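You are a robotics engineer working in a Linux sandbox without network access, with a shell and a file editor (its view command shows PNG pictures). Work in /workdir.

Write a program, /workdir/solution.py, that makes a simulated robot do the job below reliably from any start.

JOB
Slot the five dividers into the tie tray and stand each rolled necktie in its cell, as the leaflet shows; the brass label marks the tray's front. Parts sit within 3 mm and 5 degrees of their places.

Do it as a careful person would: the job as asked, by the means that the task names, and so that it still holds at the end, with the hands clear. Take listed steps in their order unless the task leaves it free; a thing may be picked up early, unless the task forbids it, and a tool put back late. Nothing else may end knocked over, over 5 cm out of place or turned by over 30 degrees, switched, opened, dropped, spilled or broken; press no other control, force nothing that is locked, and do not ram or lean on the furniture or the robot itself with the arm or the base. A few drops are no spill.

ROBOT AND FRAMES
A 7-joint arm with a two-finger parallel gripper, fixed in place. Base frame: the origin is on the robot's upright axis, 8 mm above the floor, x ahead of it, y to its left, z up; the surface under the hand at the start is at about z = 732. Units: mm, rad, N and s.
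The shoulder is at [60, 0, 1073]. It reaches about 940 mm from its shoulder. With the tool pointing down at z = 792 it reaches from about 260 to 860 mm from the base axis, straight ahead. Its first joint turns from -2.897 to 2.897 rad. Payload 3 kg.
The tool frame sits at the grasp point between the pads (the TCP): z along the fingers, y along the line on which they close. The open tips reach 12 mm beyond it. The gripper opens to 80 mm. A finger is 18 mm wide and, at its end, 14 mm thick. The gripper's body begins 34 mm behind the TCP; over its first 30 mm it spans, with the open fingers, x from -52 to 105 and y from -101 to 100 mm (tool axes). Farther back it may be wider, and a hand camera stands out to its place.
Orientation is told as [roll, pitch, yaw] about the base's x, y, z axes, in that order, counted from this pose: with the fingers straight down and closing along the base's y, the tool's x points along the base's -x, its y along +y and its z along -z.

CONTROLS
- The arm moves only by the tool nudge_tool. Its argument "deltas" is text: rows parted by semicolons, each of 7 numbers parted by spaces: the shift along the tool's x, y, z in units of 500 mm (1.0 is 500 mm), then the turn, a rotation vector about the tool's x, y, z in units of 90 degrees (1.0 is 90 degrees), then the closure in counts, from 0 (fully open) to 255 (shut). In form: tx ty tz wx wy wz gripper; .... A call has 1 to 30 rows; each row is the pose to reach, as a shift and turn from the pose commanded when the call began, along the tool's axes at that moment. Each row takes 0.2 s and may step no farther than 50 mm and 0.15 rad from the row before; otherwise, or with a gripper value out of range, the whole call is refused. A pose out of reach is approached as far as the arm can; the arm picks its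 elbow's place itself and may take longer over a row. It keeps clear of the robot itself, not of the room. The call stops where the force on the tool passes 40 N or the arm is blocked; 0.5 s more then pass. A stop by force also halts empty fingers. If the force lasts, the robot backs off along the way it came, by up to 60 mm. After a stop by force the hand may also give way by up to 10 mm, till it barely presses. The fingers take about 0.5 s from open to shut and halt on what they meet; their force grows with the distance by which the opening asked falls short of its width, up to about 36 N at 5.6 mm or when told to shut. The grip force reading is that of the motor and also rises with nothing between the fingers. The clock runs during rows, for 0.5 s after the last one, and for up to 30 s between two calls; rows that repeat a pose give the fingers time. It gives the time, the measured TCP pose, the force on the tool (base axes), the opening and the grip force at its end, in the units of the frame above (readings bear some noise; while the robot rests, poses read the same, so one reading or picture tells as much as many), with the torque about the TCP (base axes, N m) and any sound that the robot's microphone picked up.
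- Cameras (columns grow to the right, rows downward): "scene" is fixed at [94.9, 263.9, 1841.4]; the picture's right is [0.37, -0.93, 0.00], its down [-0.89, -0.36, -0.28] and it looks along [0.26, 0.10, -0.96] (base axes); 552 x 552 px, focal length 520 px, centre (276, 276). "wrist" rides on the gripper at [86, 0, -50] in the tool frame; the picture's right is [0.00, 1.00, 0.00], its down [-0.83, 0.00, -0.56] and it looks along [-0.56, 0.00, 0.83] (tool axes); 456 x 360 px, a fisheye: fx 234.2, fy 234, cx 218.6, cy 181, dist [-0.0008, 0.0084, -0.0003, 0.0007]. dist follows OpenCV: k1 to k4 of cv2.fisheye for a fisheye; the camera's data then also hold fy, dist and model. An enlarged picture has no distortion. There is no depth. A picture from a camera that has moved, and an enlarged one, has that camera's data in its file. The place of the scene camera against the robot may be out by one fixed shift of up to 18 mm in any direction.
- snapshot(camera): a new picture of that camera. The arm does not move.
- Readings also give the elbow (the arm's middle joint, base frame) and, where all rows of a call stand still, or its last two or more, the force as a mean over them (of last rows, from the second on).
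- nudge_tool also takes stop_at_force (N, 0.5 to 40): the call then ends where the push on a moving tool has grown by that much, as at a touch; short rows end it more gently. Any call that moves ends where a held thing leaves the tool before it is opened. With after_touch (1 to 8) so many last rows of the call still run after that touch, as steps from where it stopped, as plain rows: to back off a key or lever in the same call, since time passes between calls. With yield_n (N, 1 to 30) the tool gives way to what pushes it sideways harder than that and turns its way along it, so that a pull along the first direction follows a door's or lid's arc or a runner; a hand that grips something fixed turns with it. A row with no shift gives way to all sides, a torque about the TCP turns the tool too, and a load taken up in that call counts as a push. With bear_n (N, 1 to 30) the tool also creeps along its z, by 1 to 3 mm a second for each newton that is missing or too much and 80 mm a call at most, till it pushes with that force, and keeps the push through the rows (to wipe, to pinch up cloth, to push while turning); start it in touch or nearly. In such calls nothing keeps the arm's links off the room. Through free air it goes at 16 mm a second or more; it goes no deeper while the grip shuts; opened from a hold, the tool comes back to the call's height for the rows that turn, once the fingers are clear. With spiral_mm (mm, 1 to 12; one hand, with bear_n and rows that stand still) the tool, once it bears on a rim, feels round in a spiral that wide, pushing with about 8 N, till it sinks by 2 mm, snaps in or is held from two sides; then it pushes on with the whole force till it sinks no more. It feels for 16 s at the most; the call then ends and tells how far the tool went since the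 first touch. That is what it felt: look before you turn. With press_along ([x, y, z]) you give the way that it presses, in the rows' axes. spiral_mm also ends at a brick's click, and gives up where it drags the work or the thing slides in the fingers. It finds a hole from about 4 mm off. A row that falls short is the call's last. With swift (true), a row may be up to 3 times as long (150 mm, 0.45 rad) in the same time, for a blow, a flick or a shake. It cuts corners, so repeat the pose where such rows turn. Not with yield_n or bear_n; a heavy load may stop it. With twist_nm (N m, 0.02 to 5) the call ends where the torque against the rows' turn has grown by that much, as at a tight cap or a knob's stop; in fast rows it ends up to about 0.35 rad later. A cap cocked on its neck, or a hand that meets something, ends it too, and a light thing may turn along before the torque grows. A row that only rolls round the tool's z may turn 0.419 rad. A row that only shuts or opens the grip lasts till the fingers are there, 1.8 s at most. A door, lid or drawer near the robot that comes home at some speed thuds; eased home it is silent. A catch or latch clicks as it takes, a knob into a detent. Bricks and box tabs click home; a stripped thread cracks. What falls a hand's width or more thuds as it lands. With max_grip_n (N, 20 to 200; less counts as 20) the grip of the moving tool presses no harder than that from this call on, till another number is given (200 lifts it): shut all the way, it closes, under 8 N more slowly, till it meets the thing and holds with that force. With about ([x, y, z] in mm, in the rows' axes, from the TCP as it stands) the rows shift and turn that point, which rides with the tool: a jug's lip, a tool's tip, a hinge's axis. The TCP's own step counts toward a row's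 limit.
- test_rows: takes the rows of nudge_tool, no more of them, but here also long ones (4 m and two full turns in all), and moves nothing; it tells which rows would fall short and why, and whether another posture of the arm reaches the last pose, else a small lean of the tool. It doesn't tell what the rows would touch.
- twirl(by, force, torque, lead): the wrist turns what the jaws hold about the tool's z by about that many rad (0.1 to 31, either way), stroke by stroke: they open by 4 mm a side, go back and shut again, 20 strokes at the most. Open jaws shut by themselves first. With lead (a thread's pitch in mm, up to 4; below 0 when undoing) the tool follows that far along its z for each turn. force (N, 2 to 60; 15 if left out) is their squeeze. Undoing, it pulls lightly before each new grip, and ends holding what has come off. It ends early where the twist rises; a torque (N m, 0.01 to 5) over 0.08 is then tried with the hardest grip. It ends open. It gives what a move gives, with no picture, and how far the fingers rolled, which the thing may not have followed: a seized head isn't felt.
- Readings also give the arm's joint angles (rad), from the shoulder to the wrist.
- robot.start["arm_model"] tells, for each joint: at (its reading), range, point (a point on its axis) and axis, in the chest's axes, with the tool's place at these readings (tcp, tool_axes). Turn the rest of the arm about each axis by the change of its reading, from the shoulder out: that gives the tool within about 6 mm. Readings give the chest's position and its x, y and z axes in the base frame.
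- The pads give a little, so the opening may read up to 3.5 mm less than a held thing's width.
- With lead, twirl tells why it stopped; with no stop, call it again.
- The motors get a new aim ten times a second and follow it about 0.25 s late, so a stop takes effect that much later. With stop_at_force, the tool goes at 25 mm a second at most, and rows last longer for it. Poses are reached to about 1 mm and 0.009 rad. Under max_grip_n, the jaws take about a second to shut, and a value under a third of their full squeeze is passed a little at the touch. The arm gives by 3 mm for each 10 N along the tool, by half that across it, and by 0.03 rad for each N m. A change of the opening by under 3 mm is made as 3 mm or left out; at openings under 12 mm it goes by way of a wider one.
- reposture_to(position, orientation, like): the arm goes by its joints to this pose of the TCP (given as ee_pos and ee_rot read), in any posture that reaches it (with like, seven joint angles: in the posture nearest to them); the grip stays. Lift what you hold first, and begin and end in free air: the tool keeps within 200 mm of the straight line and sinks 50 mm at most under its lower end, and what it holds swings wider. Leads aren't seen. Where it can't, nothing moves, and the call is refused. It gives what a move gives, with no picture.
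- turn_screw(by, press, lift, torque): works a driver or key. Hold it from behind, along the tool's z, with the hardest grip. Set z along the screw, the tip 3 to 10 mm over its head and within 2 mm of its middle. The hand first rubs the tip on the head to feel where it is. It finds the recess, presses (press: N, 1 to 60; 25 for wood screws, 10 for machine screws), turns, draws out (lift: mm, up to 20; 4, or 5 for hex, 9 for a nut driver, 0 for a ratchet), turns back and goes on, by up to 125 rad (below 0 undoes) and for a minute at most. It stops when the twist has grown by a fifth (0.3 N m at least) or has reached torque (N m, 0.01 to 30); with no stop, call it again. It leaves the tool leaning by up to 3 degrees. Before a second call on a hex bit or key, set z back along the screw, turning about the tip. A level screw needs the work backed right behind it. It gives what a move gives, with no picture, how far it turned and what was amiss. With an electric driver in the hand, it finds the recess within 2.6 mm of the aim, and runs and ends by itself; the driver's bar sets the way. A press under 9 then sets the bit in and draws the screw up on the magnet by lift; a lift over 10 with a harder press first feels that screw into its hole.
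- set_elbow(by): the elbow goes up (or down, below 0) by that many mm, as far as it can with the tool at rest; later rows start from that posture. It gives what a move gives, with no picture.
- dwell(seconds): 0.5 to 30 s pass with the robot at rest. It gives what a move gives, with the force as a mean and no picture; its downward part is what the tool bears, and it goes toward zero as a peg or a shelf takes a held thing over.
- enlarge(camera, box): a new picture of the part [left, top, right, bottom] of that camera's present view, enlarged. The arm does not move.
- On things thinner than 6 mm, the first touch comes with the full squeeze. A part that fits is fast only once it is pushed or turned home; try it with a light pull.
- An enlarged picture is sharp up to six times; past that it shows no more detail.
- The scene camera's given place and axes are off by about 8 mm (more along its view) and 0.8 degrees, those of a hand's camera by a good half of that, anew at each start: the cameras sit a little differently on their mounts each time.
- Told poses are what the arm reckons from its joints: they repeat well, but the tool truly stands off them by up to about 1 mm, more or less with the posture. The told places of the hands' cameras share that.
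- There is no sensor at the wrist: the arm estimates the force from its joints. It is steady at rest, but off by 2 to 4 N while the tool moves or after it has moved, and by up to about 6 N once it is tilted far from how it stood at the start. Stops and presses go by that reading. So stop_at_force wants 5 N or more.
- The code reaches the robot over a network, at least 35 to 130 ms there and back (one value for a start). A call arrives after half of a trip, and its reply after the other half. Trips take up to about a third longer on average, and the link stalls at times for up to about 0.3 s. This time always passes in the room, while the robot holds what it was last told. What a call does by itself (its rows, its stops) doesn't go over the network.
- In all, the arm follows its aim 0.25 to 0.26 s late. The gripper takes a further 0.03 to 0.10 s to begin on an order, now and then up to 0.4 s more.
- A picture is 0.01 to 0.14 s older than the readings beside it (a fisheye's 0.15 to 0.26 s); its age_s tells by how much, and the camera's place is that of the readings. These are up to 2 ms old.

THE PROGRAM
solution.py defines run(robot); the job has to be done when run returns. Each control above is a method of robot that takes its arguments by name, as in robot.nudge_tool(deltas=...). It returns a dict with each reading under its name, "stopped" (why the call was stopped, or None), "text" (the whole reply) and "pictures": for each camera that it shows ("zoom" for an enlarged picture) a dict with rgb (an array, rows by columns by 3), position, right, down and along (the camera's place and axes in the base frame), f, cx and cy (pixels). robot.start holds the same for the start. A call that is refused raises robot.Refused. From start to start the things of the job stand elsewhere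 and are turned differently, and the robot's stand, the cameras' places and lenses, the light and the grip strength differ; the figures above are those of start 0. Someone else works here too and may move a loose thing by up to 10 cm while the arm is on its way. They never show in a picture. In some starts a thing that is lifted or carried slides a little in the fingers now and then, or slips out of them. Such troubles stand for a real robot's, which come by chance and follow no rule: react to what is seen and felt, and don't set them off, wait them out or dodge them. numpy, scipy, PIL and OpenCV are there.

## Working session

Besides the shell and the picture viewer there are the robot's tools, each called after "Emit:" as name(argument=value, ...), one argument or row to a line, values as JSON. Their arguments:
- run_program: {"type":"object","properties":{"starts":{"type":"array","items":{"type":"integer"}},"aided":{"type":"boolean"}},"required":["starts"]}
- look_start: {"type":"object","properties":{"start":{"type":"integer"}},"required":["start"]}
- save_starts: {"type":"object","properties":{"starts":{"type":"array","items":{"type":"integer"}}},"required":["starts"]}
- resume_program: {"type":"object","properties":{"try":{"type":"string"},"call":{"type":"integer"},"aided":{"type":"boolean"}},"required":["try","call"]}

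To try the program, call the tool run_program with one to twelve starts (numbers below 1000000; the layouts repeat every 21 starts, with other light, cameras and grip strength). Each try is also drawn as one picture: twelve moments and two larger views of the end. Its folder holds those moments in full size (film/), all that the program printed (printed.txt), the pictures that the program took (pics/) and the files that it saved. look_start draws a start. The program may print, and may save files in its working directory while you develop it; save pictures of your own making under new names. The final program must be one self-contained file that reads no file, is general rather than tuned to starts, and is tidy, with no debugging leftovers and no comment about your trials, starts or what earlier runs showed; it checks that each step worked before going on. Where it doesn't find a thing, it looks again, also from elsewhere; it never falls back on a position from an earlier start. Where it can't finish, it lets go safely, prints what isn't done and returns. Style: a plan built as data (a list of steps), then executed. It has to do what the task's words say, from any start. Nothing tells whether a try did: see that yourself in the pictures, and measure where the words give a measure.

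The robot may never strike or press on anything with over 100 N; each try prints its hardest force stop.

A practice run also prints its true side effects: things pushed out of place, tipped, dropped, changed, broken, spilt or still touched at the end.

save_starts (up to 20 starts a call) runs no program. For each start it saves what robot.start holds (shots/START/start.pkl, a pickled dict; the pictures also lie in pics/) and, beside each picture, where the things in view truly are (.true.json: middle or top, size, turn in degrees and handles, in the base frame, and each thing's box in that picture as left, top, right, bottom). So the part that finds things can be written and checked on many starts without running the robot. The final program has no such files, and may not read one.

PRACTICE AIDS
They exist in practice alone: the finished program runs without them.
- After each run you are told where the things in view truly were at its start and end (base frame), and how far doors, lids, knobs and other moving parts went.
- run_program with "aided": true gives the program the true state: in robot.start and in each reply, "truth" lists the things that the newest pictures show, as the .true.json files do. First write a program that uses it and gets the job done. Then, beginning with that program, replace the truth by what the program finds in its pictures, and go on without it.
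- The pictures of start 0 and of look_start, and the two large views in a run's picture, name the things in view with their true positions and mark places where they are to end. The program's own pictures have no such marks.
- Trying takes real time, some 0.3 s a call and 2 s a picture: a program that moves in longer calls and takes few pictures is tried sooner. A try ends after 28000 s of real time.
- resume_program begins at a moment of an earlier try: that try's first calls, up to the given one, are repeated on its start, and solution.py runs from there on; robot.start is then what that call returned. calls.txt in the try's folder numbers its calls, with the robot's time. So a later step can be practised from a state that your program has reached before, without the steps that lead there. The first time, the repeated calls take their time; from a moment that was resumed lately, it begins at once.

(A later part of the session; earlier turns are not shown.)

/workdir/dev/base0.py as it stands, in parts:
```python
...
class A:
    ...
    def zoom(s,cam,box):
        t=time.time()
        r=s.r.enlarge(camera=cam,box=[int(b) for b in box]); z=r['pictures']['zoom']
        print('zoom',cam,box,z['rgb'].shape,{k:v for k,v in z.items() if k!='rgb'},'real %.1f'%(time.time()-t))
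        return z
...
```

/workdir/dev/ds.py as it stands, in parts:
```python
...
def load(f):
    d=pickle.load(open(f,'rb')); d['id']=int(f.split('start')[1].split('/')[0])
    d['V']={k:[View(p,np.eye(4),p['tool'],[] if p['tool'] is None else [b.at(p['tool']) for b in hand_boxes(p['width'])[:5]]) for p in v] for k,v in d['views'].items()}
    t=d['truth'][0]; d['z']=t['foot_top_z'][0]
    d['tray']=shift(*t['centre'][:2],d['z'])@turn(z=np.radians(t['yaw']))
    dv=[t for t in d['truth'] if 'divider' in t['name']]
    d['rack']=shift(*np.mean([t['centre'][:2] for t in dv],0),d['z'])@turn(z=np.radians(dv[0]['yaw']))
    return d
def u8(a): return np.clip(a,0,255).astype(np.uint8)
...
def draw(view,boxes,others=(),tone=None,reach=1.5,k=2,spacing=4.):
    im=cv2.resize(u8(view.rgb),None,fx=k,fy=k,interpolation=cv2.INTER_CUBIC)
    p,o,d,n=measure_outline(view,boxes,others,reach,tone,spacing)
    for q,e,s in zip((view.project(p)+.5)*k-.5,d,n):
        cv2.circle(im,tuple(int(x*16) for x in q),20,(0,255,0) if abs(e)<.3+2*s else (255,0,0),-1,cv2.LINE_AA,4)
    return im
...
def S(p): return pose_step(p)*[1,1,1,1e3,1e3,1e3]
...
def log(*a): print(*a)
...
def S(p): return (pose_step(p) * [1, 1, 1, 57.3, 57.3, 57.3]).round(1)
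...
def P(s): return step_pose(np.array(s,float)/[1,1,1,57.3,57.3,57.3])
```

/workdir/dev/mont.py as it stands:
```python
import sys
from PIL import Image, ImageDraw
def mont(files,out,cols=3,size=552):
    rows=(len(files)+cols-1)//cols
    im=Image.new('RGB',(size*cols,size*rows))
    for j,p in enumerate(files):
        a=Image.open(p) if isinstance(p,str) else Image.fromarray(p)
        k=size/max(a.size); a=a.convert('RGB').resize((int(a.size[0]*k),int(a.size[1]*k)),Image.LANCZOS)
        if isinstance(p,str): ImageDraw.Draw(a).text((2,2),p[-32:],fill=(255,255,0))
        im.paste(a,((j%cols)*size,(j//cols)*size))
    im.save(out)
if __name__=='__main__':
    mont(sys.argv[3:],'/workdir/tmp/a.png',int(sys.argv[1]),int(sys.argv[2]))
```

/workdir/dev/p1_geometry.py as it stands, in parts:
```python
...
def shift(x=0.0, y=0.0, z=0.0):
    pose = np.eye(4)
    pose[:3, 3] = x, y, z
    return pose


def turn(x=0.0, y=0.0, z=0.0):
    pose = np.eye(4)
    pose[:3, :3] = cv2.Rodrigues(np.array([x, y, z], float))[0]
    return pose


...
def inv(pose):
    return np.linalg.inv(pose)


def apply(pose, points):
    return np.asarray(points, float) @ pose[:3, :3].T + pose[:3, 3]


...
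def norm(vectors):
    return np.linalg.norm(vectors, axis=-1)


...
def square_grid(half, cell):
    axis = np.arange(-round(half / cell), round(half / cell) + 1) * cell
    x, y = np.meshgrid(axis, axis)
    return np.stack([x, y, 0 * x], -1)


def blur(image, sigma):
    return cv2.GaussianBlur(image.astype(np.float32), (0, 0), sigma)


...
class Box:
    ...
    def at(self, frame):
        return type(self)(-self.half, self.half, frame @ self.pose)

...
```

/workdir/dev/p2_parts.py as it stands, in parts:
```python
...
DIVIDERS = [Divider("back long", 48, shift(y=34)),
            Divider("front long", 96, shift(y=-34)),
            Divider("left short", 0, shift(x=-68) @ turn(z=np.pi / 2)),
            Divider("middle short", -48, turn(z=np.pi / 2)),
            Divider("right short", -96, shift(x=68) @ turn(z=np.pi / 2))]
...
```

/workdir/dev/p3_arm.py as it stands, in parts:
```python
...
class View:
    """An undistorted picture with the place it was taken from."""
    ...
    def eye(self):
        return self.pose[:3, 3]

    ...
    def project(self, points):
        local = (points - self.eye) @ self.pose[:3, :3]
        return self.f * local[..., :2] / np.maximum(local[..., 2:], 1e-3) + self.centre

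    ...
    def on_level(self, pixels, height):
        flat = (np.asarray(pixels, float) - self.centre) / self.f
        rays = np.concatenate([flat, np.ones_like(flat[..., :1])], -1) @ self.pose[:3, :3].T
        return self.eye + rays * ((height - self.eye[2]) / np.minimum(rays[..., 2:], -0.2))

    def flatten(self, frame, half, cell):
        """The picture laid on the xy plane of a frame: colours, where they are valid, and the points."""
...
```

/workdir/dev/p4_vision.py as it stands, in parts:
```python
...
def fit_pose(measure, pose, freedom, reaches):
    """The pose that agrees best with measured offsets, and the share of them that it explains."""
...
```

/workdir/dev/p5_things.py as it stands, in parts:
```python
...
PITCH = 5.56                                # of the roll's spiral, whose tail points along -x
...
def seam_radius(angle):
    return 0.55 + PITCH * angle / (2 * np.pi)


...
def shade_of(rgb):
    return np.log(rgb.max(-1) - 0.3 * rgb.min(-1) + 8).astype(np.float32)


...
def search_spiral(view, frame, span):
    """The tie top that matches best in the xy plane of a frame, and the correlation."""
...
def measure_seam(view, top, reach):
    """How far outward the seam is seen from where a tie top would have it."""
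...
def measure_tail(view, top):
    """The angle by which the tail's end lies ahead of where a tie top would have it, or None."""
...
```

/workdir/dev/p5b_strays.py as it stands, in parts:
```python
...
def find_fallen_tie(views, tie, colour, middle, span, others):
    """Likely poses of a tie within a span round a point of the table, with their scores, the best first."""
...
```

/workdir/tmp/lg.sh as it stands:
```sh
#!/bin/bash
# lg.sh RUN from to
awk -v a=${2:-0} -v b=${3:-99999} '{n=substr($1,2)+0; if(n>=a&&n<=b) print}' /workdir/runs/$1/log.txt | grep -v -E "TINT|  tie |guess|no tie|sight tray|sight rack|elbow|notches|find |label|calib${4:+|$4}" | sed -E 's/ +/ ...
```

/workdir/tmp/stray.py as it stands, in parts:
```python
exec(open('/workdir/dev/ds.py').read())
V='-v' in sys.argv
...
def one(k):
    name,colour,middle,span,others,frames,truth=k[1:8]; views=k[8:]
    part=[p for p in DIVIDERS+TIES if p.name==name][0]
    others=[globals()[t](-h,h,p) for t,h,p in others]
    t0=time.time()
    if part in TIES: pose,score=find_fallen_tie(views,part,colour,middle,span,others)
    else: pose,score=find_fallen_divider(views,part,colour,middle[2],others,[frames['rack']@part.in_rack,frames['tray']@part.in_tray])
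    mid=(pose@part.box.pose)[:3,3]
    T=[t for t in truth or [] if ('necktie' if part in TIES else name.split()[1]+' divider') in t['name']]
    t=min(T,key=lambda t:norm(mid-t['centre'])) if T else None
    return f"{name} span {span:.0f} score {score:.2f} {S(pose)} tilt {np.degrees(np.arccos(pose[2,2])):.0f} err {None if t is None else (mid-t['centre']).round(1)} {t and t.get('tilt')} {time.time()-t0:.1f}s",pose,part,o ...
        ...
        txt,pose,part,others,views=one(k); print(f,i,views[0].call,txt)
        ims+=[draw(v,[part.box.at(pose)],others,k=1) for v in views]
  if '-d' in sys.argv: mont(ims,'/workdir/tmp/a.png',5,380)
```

```bash
cd /workdir && for s in 4 224 203 2; do echo "--- $s"; tmp/lg.sh 025_start$s 0 1100 "slid\?|style|end |held .*divider|!!" | grep -v -E "SEAT|held|== s" | cut -c1-130 | head -22; done; tmp/lg.sh 025_start2 | grep -A14 "== stand the pink"
```

```text
--- 4
[0] == look over the table
[182] == put the rack back
[289] TROUBLE the green tie has slipped out of the fingers
[290] LOST green tie [507.1 293.1 858.7]
[375] stray? green tie 0.32 [487.4 321.8 787. -23.6 0.2 74. ] ERR[ -4.8 6.8 -18.8] 179.9 tilt 51
[390] stray green tie 0.56 [491.5 322.6 788.3 -9.7 -26.8 -73.6] ERR[ -0.3 5.3 -16.6] 30.1 tilt 51
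[404] park 0.8 [ 0.37 528.99 786.93 0.79 0.16 -1.37] 21.04
[506] TROUBLE the purple tie has slipped out of the fingers
[507] LOST purple tie [526.4 329.6 890.2]
[585] stray? purple tie 0.0 [588.8 339.8 782.2 17.7 -28.9 0. ] ERR[ 5.1 2.6 -1.7] 57.1 tilt 90
[602] stray? purple tie 0.0 [589.2 338.4 782.2 18.3 -29.3 0. ] ERR[ 5.6 1.4 -1.5] 56.8 tilt 90
[617] stray? purple tie 0.0 [588.9 338.9 782.8 18. -29.3 0. ] ERR[ 5.3 1.8 -1. ] 56.9 tilt 90
[633] stray? purple tie 0.0 [591.1 335.5 785.3 19.8 -25.2 0. ] ERR[ 5.6 -0.7 0.9] 57.3 tilt 90
[650] stray? purple tie 0.0 [583.7 346.7 788.4 11.8 -29.9 0. ] ERR[0.6 6.6 4. ] 58.5 tilt 90
[683] stray? purple tie 0.0 [596.1 322.6 787.3 41.5 -15.4 0. ] ERR[ 5.4 -3.7 6.9] 56.5 tilt 90
[699] stray? purple tie 0.0 [595.9 325.2 786. 40.8 -16.2 0. ] ERR[ 5.6 -1.4 5.4] 56.3 tilt 90
[715] stray? purple tie 0.0 [596.3 323.5 785.4 41.8 -16.4 0. ] ERR[ 6.1 -2.7 5.1] 56.1 tilt 90
[730] stray? purple tie 0.0 [596. 322.3 787. 41.9 -15.8 0. ] ERR[ 5.4 -3.9 6.7] 56.3 tilt 90
[746] stray? purple tie 0.0 [594.3 314.8 794.7 44.3 -15.6 0. ] ERR[ 3.6 -10.6 15.2] 56.1 tilt 90
[779] stray? purple tie 0.0 [613.4 339. 780.9 9.7 36.1 0. ] ERR[-2.1 -2.3 -2. ] 65.6 tilt 90
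[794] stray? purple tie 0.0 [598.7 335. 783.5 22.5 4.7 0. ] ERR[-1.6 0.5 -3.2] 62.9 tilt 90
[810] stray? purple tie 0.0 [594.2 336.9 783.5 20.6 -0.4 0. ] ERR[-3.7 1.5 -3.5] 61.9 tilt 90
--- 224
[0] == look over the table
[183] == put the rack back
[247] TROUBLE the orange tie has slipped out of the fingers
[248] LOST orange tie [598. 369.1 864.3]
[344] stray? orange tie 0.66 [628.8 314.9 804.5 10. 9.2 -29.9] ERR[-4.4 6.1 0.4] 33.7 tilt 0
[360] stray orange tie 0.8 [628.8 315.4 803.4 4. -7.4 -59.9] ERR[ 3. 0.3 -1.3] 2.7 tilt 0
[397] TROUBLE the yellow tie has slipped out of the fingers
[398] LOST yellow tie [616.4 289.1 865. ]
[1070] TROUBLE the yellow tie did not come to stand in its cell
--- 203
[0] == look over the table
[164] TROUBLE the middle short divider has slipped out of the fingers
[165] LOST middle short divider [273. 499.5 827.4]
[211] stray? middle short divider 0.52 [261.7 509.8 737.5 0.6 -0.1 -39.6] ERR[-0.4 0.7 0.5] 0.4 tilt 0
[227] stray middle short divider 0.68 [261.9 509.6 737.3 -0.2 -0.6 140.4] ERR[-0.2 0.5 0.3] 0.4 tilt 0
[260] == put the rack back
[366] TROUBLE the green tie has slipped out of the fingers
[367] LOST green tie [553.7 179.9 856.5]
[455] stray? green tie 0.43 [ 513.3 147.6 790.4 46. -6.4 -100.1] ERR[ 0.2 -3.8 -7.5] 33.7 tilt 53
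[471] stray green tie 0.7 [ 512.6 147.7 793. 55.1 6.3 -112.3] ERR[ 0. -0.4 -2.7] 19.7 tilt 53
[486] park 0.6 [ 0.2 606.36 780.33 -0.39 0.46 0.7 ] 18.98
[545] park 0.2 [ -0.09 703.57 778.9 -0.17 -0.1 2.1 ] 15.93
[603] park 0.8 [ 0.23 702.55 784.3 -0.27 -0.75 2.8 ] 17.17
[644] TROUBLE the white tie has slipped out of the fingers
[645] LOST white tie [498.1 244.9 886.2]
[726] stray? white tie 0.71 [ 472.2 205.4 754.4 68.6 -118.8 11.7] ERR[0.4 1.3 1.2] 7.0 tilt 134
[743] stray white tie 0.81 [ 472.7 204.3 755.1 68.1 -118. 13.1] ERR[0.9 0.8 1.5] 7.0 tilt 134
[755] park 1.57 [ 0.14 542.88 776.04 0. -0. 0.5 ] 21.03
[773] park 1.05 [ 0.09 535.33 769.11 1.03 0.19 -1.39] 8.68
[813] TROUBLE the grey tie has slipped out of the fingers
[814] LOST grey tie [475. 282. 887.4]
[891] stray? grey tie 0.48 [566.1 276.9 834.7 35.6 46.8 -27.4] ERR[0.5 2.1 2.8] 24.6 tilt 59
--- 2
[0] == look over the table
[107] TROUBLE the front long divider has slipped out of the fingers
[108] LOST front long divider [290.3 663.8 843.7]
[158] stray? front long divider 0.65 [278.8 710. 747. 21.6 -12. -56.8] ERR[ 7.4 3.6 -3.4] 0.3 tilt 0
[174] stray front long divider 0.69 [266.6 702. 748.6 0.1 0.2 122.3] ERR[ 0.6 -1. -0.4] 0.3 tilt 0
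[174] fallen grip 4 [ 0. 0. 26. 0. 180. 0.] [14.76]
[287] == put the rack back
[331] TROUBLE the red tie has slipped out of the fingers
[332] LOST red tie [533.7 491.5 868.1]
[425] stray? red tie 0.57 [575.8 447.2 808.1 2.3 -10.9 -15. ] ERR[ 4.5 -0.4 -0.4] -26.3 tilt 0
[442] stray red tie 0.82 [576.4 447.1 808.5 10.2 -1.8 15. ] ERR[-0.3 4.4 -0. ] 3.7 tilt 0
[496] park 0.2 [ 0.16 719.54 791.1 -0.2 -0.04 1.75] 30.0
[574] TROUBLE the blue tie has slipped out of the fingers
[575] LOST blue tie [457.7 472.5 898. ]
[660] stray? blue tie 0.7 [513.8 437.7 840.9 -0.6 5. -45. ] ERR[-3.7 -0.6 -1. ] 11.9 tilt 0
[676] stray blue tie 0.84 [514.4 437.4 840.4 11.8 2.8 -59.8] ERR[ 1.1 4.1 -1. ] -2.4 tilt 0
[729] park 0.2 [ 0.44 717.46 791.1 -0.13 -0.15 2.45] 19.98
[731] TROUBLE the hand was stopped (INJECTED)
[764] park 0.2 [ 0.19 558.73 791.1 -0. 0.2 0. ] 30.0
[848] TROUBLE the white tie has slipped out of the fingers
[849] LOST white tie [407.8 410.9 899.3]
[932] stray? white tie 0.74 [427.5 385.3 809.9 12.5 -5.2 -89.6] ERR[5.4 1.7 1.6] 3.5 tilt 0
[812] == stand the pink tie in its cell
[812] style (0, 0, 12) 2
[812] style (0, 0, 12) 2
[817] style (0, 0, 12) 2
[824] held pink tie 49.4 ERR[-0.1 -0.7 -1.2] -18.8 tilt 0
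[830] slid? 0.61
[836] SEAT [-1.1 -1.1 0. 0. -0. 17.6] False
[836] == stand the white tie in its cell
[836] style (0, 0, 12) 2
[836] style (0, 0, 12) 2
[840] style (0, 0, 12) 2
[845] held white tie 50.0 ERR[-0.5 -0. -1.2] -0.6 tilt 0
[848] !! nudge_tool [407.8, 410.9, 899.3] [0.7, 1.2, 1.8] INJECTED thud
[848] TROUBLE the white tie has slipped out of the fingers
[849] LOST white tie [407.8 410.9 899.3]
```

```bash
cd /workdir && awk '{n=substr($1,2)+0; if(n>=398&&n<=480) print}' runs/025_start224/log.txt | grep -E "  tie|yellow" | cut -c1-120 | head -16; awk '{n=substr($1,2)+0; if(n>=812&&n<=836) print}' runs/025_start2/log.txt | grep -E "  tie" | cut -c1-120;  python3 tmp/stray.py 025_start4:3:4 025_start4:1 -d | cut -c1-200
```

```text
[398] LOST yellow tie [616.4 289.1 865. ]
[408]   tie 0.76 0.38 1.0 True ERR[-2.   0.4 -0. ] -2.0 tilt 0
[409]   tie 0.81 0.44 1.0 True ERR[-0.8  0.3 -0. ] -0.0 tilt 0
[410]   tie 0.77 0.43 1.0 True ERR[-1.7  0.8 -0. ] 0.7 tilt 0
[412]   tie 0.85 0.45 1.0 True ERR[-1.2  0.2 -0. ] 0.6 tilt 0
[417]   tie 0.8 0.41 1.0 True -
[418]   tie 0.76 0.38 0.99 True ERR[-1.5  0.5 -0. ] 2.6 tilt 0
[419]   tie 0.81 0.45 1.0 True ERR[-1.9  0.3 -0. ] 0.7 tilt 0
[421]   tie 0.78 0.42 1.0 True ERR[-1.   0.5 -0. ] -1.4 tilt 0
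[448]   tie 0.57 0.3 0.71 False ERR[ 10.6 -18.  -38. ] -84.2 tilt 0
[451] TINT yellow tie [ 0.24  0.1  -0.69] 0.0 ERR[ 10.6 -18.  -38. ] -84.2 tilt 0
[460]   tie 0.76 0.38 1.0 True ERR[-2.1  0.5 -0. ] -2.0 tilt 0
[461]   tie 0.81 0.43 1.0 True ERR[-0.8  0.3 -0. ] -0.0 tilt 0
[462]   tie 0.76 0.42 1.0 True ERR[-1.7  1.  -0. ] 0.7 tilt 0
[464]   tie 0.85 0.44 1.0 True ERR[-1.2  0.2 -0. ] 0.6 tilt 0
[469]   tie 0.79 0.41 1.0 True -
[812]   tie 0.83 0.42 1.0 True ERR[-0.7 -1.8 -0.2] -1.1 tilt 0
[815]   tie 0.8 0.44 1.0 True ERR[-0.1 -0.9 -0.2] -18.9 tilt 0
[836]   tie 0.81 0.42 0.99 True ERR[-0.7 -0.7 -0.2] -0.4 tilt 0Traceback (most recent call last):
  File "/workdir/tmp/stray.py", line 23, in <module>
    txt,pose,part,others,views=one(k); print(f,i,views[0].call,txt)
                               ~~~^^^
  File "/workdir/tmp/stray.py", line 10, in one
    if part in TIES: pose,score=find_fallen_tie(views,part,colour,middle,span,others)
                     ^^^^^^^^^^
ValueError: too many values to unpack (expected 2)
```

```bash
cd /workdir && python3 - <<'E'
s=open('tmp/stray.py').read()
s=s.replace("pose,score=find_fallen_tie(views,part,colour,middle,span,others)","pose,score=(find_fallen_tie(views,part,colour,middle,span,others)+[(np.eye(4),0)])[0]").replace("part.in_tray])","part.in_tray])[0]")
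s=s.replace("ims+=[draw(v,[part.box.at(pose)],others,k=1) for v in views]","ims+=[draw(v,[part.box.at(pose)],others,k=1) if part in DIVIDERS else drawtie(v,pose) for v in views]")
open('tmp/stray.py','w').write(s)
open('dev/ds.py','a').write('''def drawtie(v,pose):
    im=u8(v.rgb).copy(); a=np.linspace(0,6.283,40)
    for z,c in((0,(0,255,0)),(-60,(255,0,0))): cv2.polylines(im,[np.int32(v.project(apply(pose,np.c_[23*np.cos(a),23*np.sin(a),0*a+z]))*16)],False,c,1,cv2.LINE_AA,4)
    return im
''')
E
python3 tmp/stray.py 025_start4:3:4:1 -d | cut -c1-200; ls runs/025_start2/pics | sed -n '1,4p;$p'; grep -E "^ *81[3-6]" runs/025_start2/calls.txt | cut -c1-150
```

```text
025_start4 1 390 green tie span 56 score 0.56 [491.5 322.6 788.3  -9.7 -26.8 -73.6] tilt 27 err [ -0.3   5.3 -16.6] 51 2.9s
025_start4 3 602 purple tie span 56 score 0.00 [586.9 342.1 782.5  13.4 -22.4   0. ] tilt 26 err [ 0.2  2.9 -3.4] 90 2.8s
025_start4 4 617 purple tie span 56 score 0.00 [588.3 341.2 782.8  13.9 -20.5   0. ] tilt 25 err [ 0.7  2.2 -3.4] 90 2.8s
000_scene.json
000_scene.png
000_wrist.json
000_wrist.png
999_zoom.png
813 1026.6 s test_rows
814 1030.0 s nudge_tool
815 1030.1 s enlarge
816 1030.2 s enlarge
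```

View /workdir/tmp/a.png

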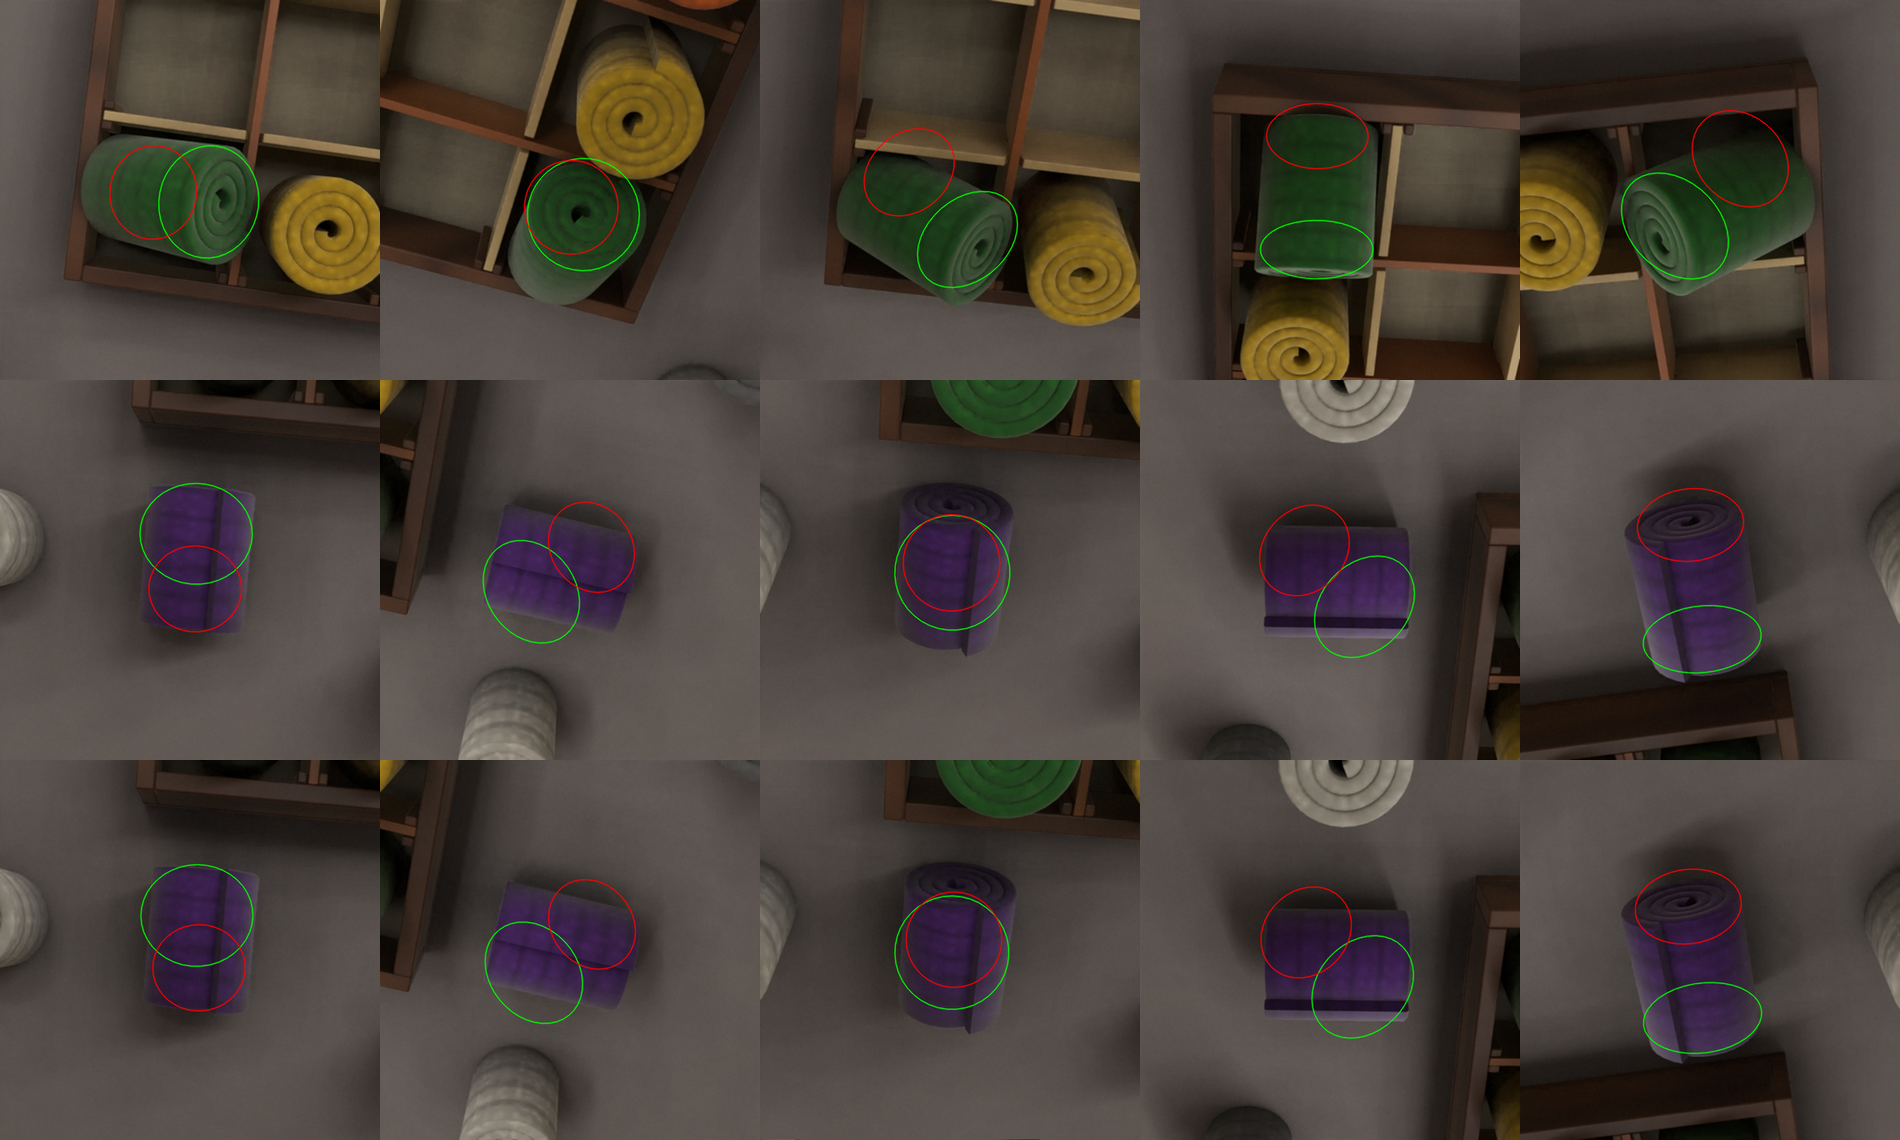

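```bash
cd /workdir && cat runs/025_start2/pics/815_zoom.json | tr -d ' \n' | cut -c1-400; echo; cat > tmp/tieset.py <<'E'
exec(open('/workdir/dev/ds.py').read())
import re,json,os
def tie_records(r):
    s=r.split('start')[1]; L=open(r+'/log.txt').read()
    fs=glob.glob(f'/workdir/shots/{s}/pics/*.true.json')
    T=[t for f in fs for t in (lambda x: x if isinstance(x,list) else x['things'])(json.load(open(f))) if 'neck' in t['name']]
    m=re.findall(r'calibrate \S+ \[(.*?)\] ERR\[(.*?)\]',L)[-1]; corr=P(m[0].split()); dz=float(m[1].split()[2])
    for m in re.finditer(r'\[(\d+)\]   tie (\S+) (\S+) (\S+) (\S+) ERR\[(.*?)\] (\S+) tilt 0',L):
        f=f'{r}/pics/{int(m[1]):03d}_zoom'
        if not os.path.exists(f+'.png') or not T: continue
        p=json.load(open(f+'.json')); p=p.get('camera',p) if isinstance(p.get('camera'),dict) else p; p['rgb']=cv2.imread(f+'.png')[...,::-1]
        v=View(p,corr); z=T[0]['centre'][2]+30+dz; c=v.on_level(np.full(2,len(v.rgb)/2),z)
        t=min(T,key=lambda t:norm(c[:2]-t['centre'][:2]))
        if norm(c[:2]-t['centre'][:2])>25: continue
        yield r[5:]+' '+m[1],v,shift(*t['centre'][:2],z)@turn(z=np.radians(t['yaw'])),float(m[7])
E
cat > tmp/t30.py <<'E'
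exec(open('/workdir/tmp/tieset.py').read())
R=[];bad=[]
for r in sorted(glob.glob('runs/02[45]_*')):
    n=0
    for name,v,true,e in tie_records(r):
        d=norm(v.eye-true[:3,3])
        if d>220:
            n+=1
            if n>8: continue
        top,m=search_spiral(v,shift(*true[:3,3]),14)
        if m<.5: continue
        a=top
        for reach in (2.5,1.5,1.5): a,sh=fit_pose(lambda g,s:[measure_seam(v,g,s)],a,[5,5,5,0,0,.5],[reach])
        b=top
        for reach in (2.5,1.5,1.5): b,sh=fit_pose(lambda g,s:[measure_seam(v,g,s)],b,[5,5,.01,0,0,.5],[reach])
        E=[S(inv(true)@x) for x in (top,a,b)]
        R.append([d,e,E[0][5],E[1][5],E[1][2],E[2][5],m])
        if abs(e)>4.5: bad.append((name,v,true,e))
R=np.array(R)
for X in R[R[:,0]<220],R[R[:,0]>220]: print(len(X)); print(np.percentile(X,[0,5,50,95,100],axis=0).T)
ims=[]
for name,v,true,e in bad[:18]:
    im=u8(v.flatten(true,30,.2)[0]*1.5).copy(); cv2.putText(im,f"{name[4:]} {e}",(3,15),0,.5,(255,255,255),1); ims.append(im)
mont(ims,'tmp/a.png',6,260)
E
python3 tmp/t30.py
```

```text
{"position":[417.8,-25.5,1146.8],"right":[0.0712,0.9975,-0.0022],"down":[0.9383,-0.0662,0.3396],"along":[0.3387,-0.0262,-0.9406],"f":1530.7,"cx":1113.1,"cy":629.7,"age_s":0.198}

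30
[[  84.91   87.8   133.68  148.54  150.12]
 [  -2.4    -2.08   -0.3     2.33    2.8 ]
 [-134.     -9.2     1.     16.5   121.  ]
 [-113.4   -13.01   13.85   54.28  132.3 ]
 [  -2.2    -1.23    1.35    3.18    3.7 ]
 [-123.9    -3.12    4.75   21.96  118.6 ]
 [   0.54    0.55    0.72    0.82    0.85]]
34
[[233.45 345.4  388.43 480.08 531.35]
 [ -2.    -1.8    0.3    2.6    2.9 ]
 [-11.    -7.7    3.     9.     9.  ]
 [-26.5  -21.51 -10.15  10.7   18.7 ]
 [ -9.4   -7.27  -2.65   4.97   9.4 ]
 [ -5.9   -5.54  -3.05   1.1    5.1 ]
 [  0.61   0.72   0.81   0.86   0.87]]Traceback (most recent call last):
    fh = fp.fileno()
         ^^^^^^^^^
AttributeError: '_idat' object has no attribute 'fileno'

During handling of the above exception, another exception occurred:

Traceback (most recent call last):
  File "/workdir/tmp/t30.py", line 24, in <module>
    mont(ims,'tmp/a.png',6,260)
    ~~~~^^^^^^^^^^^^^^^^^^^^^^^
  File "/workdir/dev/mont.py", line 11, in mont
    im.save(out)
    ~~~~~~~^^^^^
ValueError: cannot write empty image
```

View /workdir/tmp/a.png

```bash
cd /workdir && grep -c enlarge runs/025_start2/calls.txt; ls runs/025_start2/pics | grep -c "zoom.png"; ls runs/025_start2/pics | grep zoom.png | sort -n | sed -n '1,5p;$p' | tr '\n' ' '; grep enlarge runs/025_start2/calls.txt | sed -n '1,5p;$p' | tr '\n' ' '
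```

```text
451
451
003_zoom.png 007_zoom.png 010_zoom.png 014_zoom.png 017_zoom.png 1096_zoom.png 3 3.6 s enlarge 6 6.5 s enlarge 9 11.3 s enlarge 12 15.5 s enlarge 15 18.0 s enlarge 1036 1292.1 s enlarge 
```

```bash
cd /workdir && python3 - <<'E'
s=open('tmp/tieset.py').read()
s=s.replace("    for m in re.finditer","    pic=pics_of(r)\n    for m in re.finditer").replace("f=f'{r}/pics/{int(m[1]):03d}_zoom'","f=pic[int(m[1])]")
open('tmp/tieset.py','w').write(s)
open('dev/ds.py','a').write('''def pics_of(r):
    return dict(zip([int(l.split()[0]) for l in open(r+'/calls.txt') if 'enlarge' in l],sorted([f[:-4] for f in glob.glob(r+'/pics/*_zoom.png')],key=lambda f:int(f.split('/')[-1].split('_')[0]))))
''')
E
python3 tmp/t30.py 2>&1 | tail -20
```

```text
108
[[ 128.68  130.2   141.26  151.72  166.73]
 [ -18.9    -2.     -0.9     1.59    2.2 ]
 [-134.     -8.      0.5    14.95  144.  ]
 [-136.2   -15.93   11.75   31.72  161.1 ]
 [  -2.5    -2.2     1.3     3.3     3.9 ]
 [-130.1    -3.23    0.8     9.88  142.1 ]
 [   0.72    0.74    0.8     0.85    0.85]]
96
[[342.2  348.   405.21 464.54 531.35]
 [ -2.6   -2.     0.1    2.6    2.6 ]
 [-11.    -8.    -1.     6.25  11.  ]
 [-26.8  -20.1   -4.55  19.35  20.9 ]
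 [-11.1   -6.6   -0.6    8.88  10.3 ]
 [ -6.7   -5.35  -2.85   0.3    1.2 ]
 [  0.7    0.75   0.81   0.85   0.87]]
```

View /workdir/tmp/a.png

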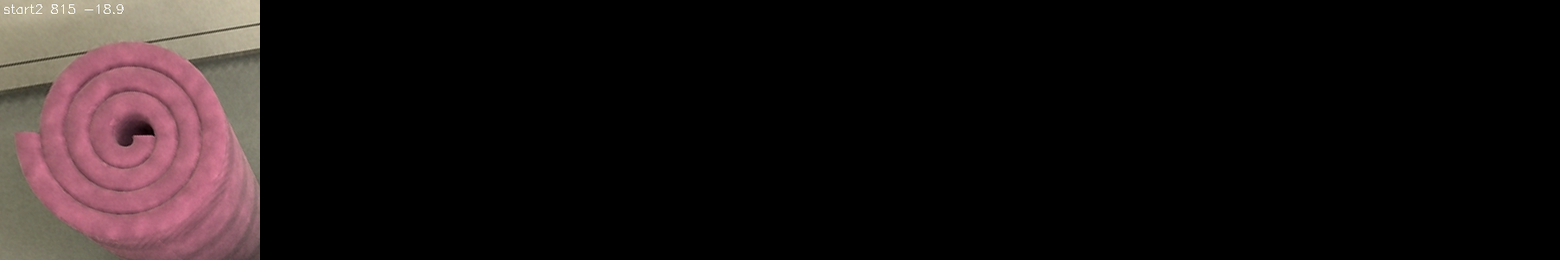

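```bash
cd /workdir && cat > tmp/t31.py <<'E'
exec(open('/workdir/tmp/tieset.py').read())
def spiral_wave():
    grid = square_grid(18, 0.75)
    radius = norm(grid)
    wave = np.exp(2j * np.pi * (radius - seam_radius(np.arctan2(grid[..., 1], grid[..., 0]))) / PITCH)
    return (wave * (radius > 3) * (radius < 18.5)).astype(np.complex64)
WAVE=spiral_wave()
def detail2(view, frame, half):
    colours, valid, points = view.flatten(frame, half, 0.75)
    shade = shade_of(colours)
    return blur(np.clip(shade - blur(shade, 2.7), -0.15, 0.08) * valid,1.0), points
def search2(view, frame, span):
    detail, points = detail2(view, frame, span + 18)
    real, imaginary, power = (cv2.matchTemplate(image, np.ascontiguousarray(pattern), cv2.TM_CCORR) for image, pattern in ((detail, WAVE.real), (detail, WAVE.imag), (detail ** 2, np.abs(WAVE))))
    scores = np.hypot(real, imaginary) / np.sqrt((np.maximum(power, 0) + 0.02) * np.abs(WAVE).sum() / 2)
    best = row, column = np.unravel_index(scores.argmax(), scores.shape)
    return shift(*points[row + 24, column + 24] - frame[:3, 3]) @ frame @ turn(z=np.arctan2(imaginary[best], -real[best])), scores[best]
if __name__=='__main__':
  R=[]
  for r in sorted(glob.glob('runs/02[45]_*')):
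    n=0
    for name,v,true,e in tie_records(r):
        d=norm(v.eye-true[:3,3])
        if d>220:
            n+=1
            if n>8: continue
        t0=time.time(); top,m=search2(v,shift(*true[:3,3]),14); dt=time.time()-t0
        _,m2=search2(v,shift(*true[:3,3])@turn(x=np.pi),14)
        b,sh=fit_pose(lambda g,s:[measure_seam(v,g,s)],top,[5,5,.01,0,0,.5],[2.5,1.5,1.5])
        t=measure_tail(v,b)
        E=[S(inv(true)@x) for x in (top,b,b@turn(z=t or 0))]
        if abs(E[1][5])>50: continue
        R.append([d,e,E[0][5],E[1][5],E[2][5],m,m2,sh,dt*1e3,t is None])
        if abs(E[2][5])>4 or abs(e)>5: print(name,e,E[0][5],E[1][5],E[2][5],t)
  R=np.array(R)
  for X in R[R[:,0]<220],R[R[:,0]>220]: print(len(X)); print(np.percentile(X,[0,5,50,95,100],axis=0).T)
E
python3 tmp/t31.py
```

```text
024_start203 903 -21.9 63.3 10.4 -4.6 -0.2625
025_start2 545 -1.4 8.2 4.6 4.6 None
025_start2 815 -18.9 8.5 0.5 -19.3 -0.34500000000000003
103
[[116.99 130.19 141.28 152.12 166.73]
 [-21.9   -2.    -0.9    1.4    2.2 ]
 [ -6.8   -1.29   5.8   11.59  63.3 ]
 [ -8.3   -3.15   0.7    5.28  11.2 ]
 [-19.3   -2.1   -0.9    1.88   4.6 ]
 [  0.29   0.68   0.78   0.83   0.85]
 [  0.31   0.39   0.43   0.47   0.48]
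 [  0.44   0.97   1.     1.     1.  ]
 [  3.25   3.56   3.86   5.08   5.21]
 [  0.     0.     0.     0.     1.  ]]
96
[[342.2  348.   405.21 464.54 531.35]
 [ -2.6   -2.     0.1    2.6    2.6 ]
 [ -5.7   -0.05   3.55   6.5    8.1 ]
 [ -6.7   -5.42  -2.85   0.33   1.6 ]
 [ -2.5   -2.     0.2    2.4    2.5 ]
 [  0.67   0.71   0.78   0.82   0.84]
 [  0.37   0.38   0.43   0.46   0.48]
 [  0.97   0.98   1.     1.     1.  ]
 [  3.94   4.14   4.69   5.2    5.47]
 [  0.     0.     0.     0.     0.  ]]
```

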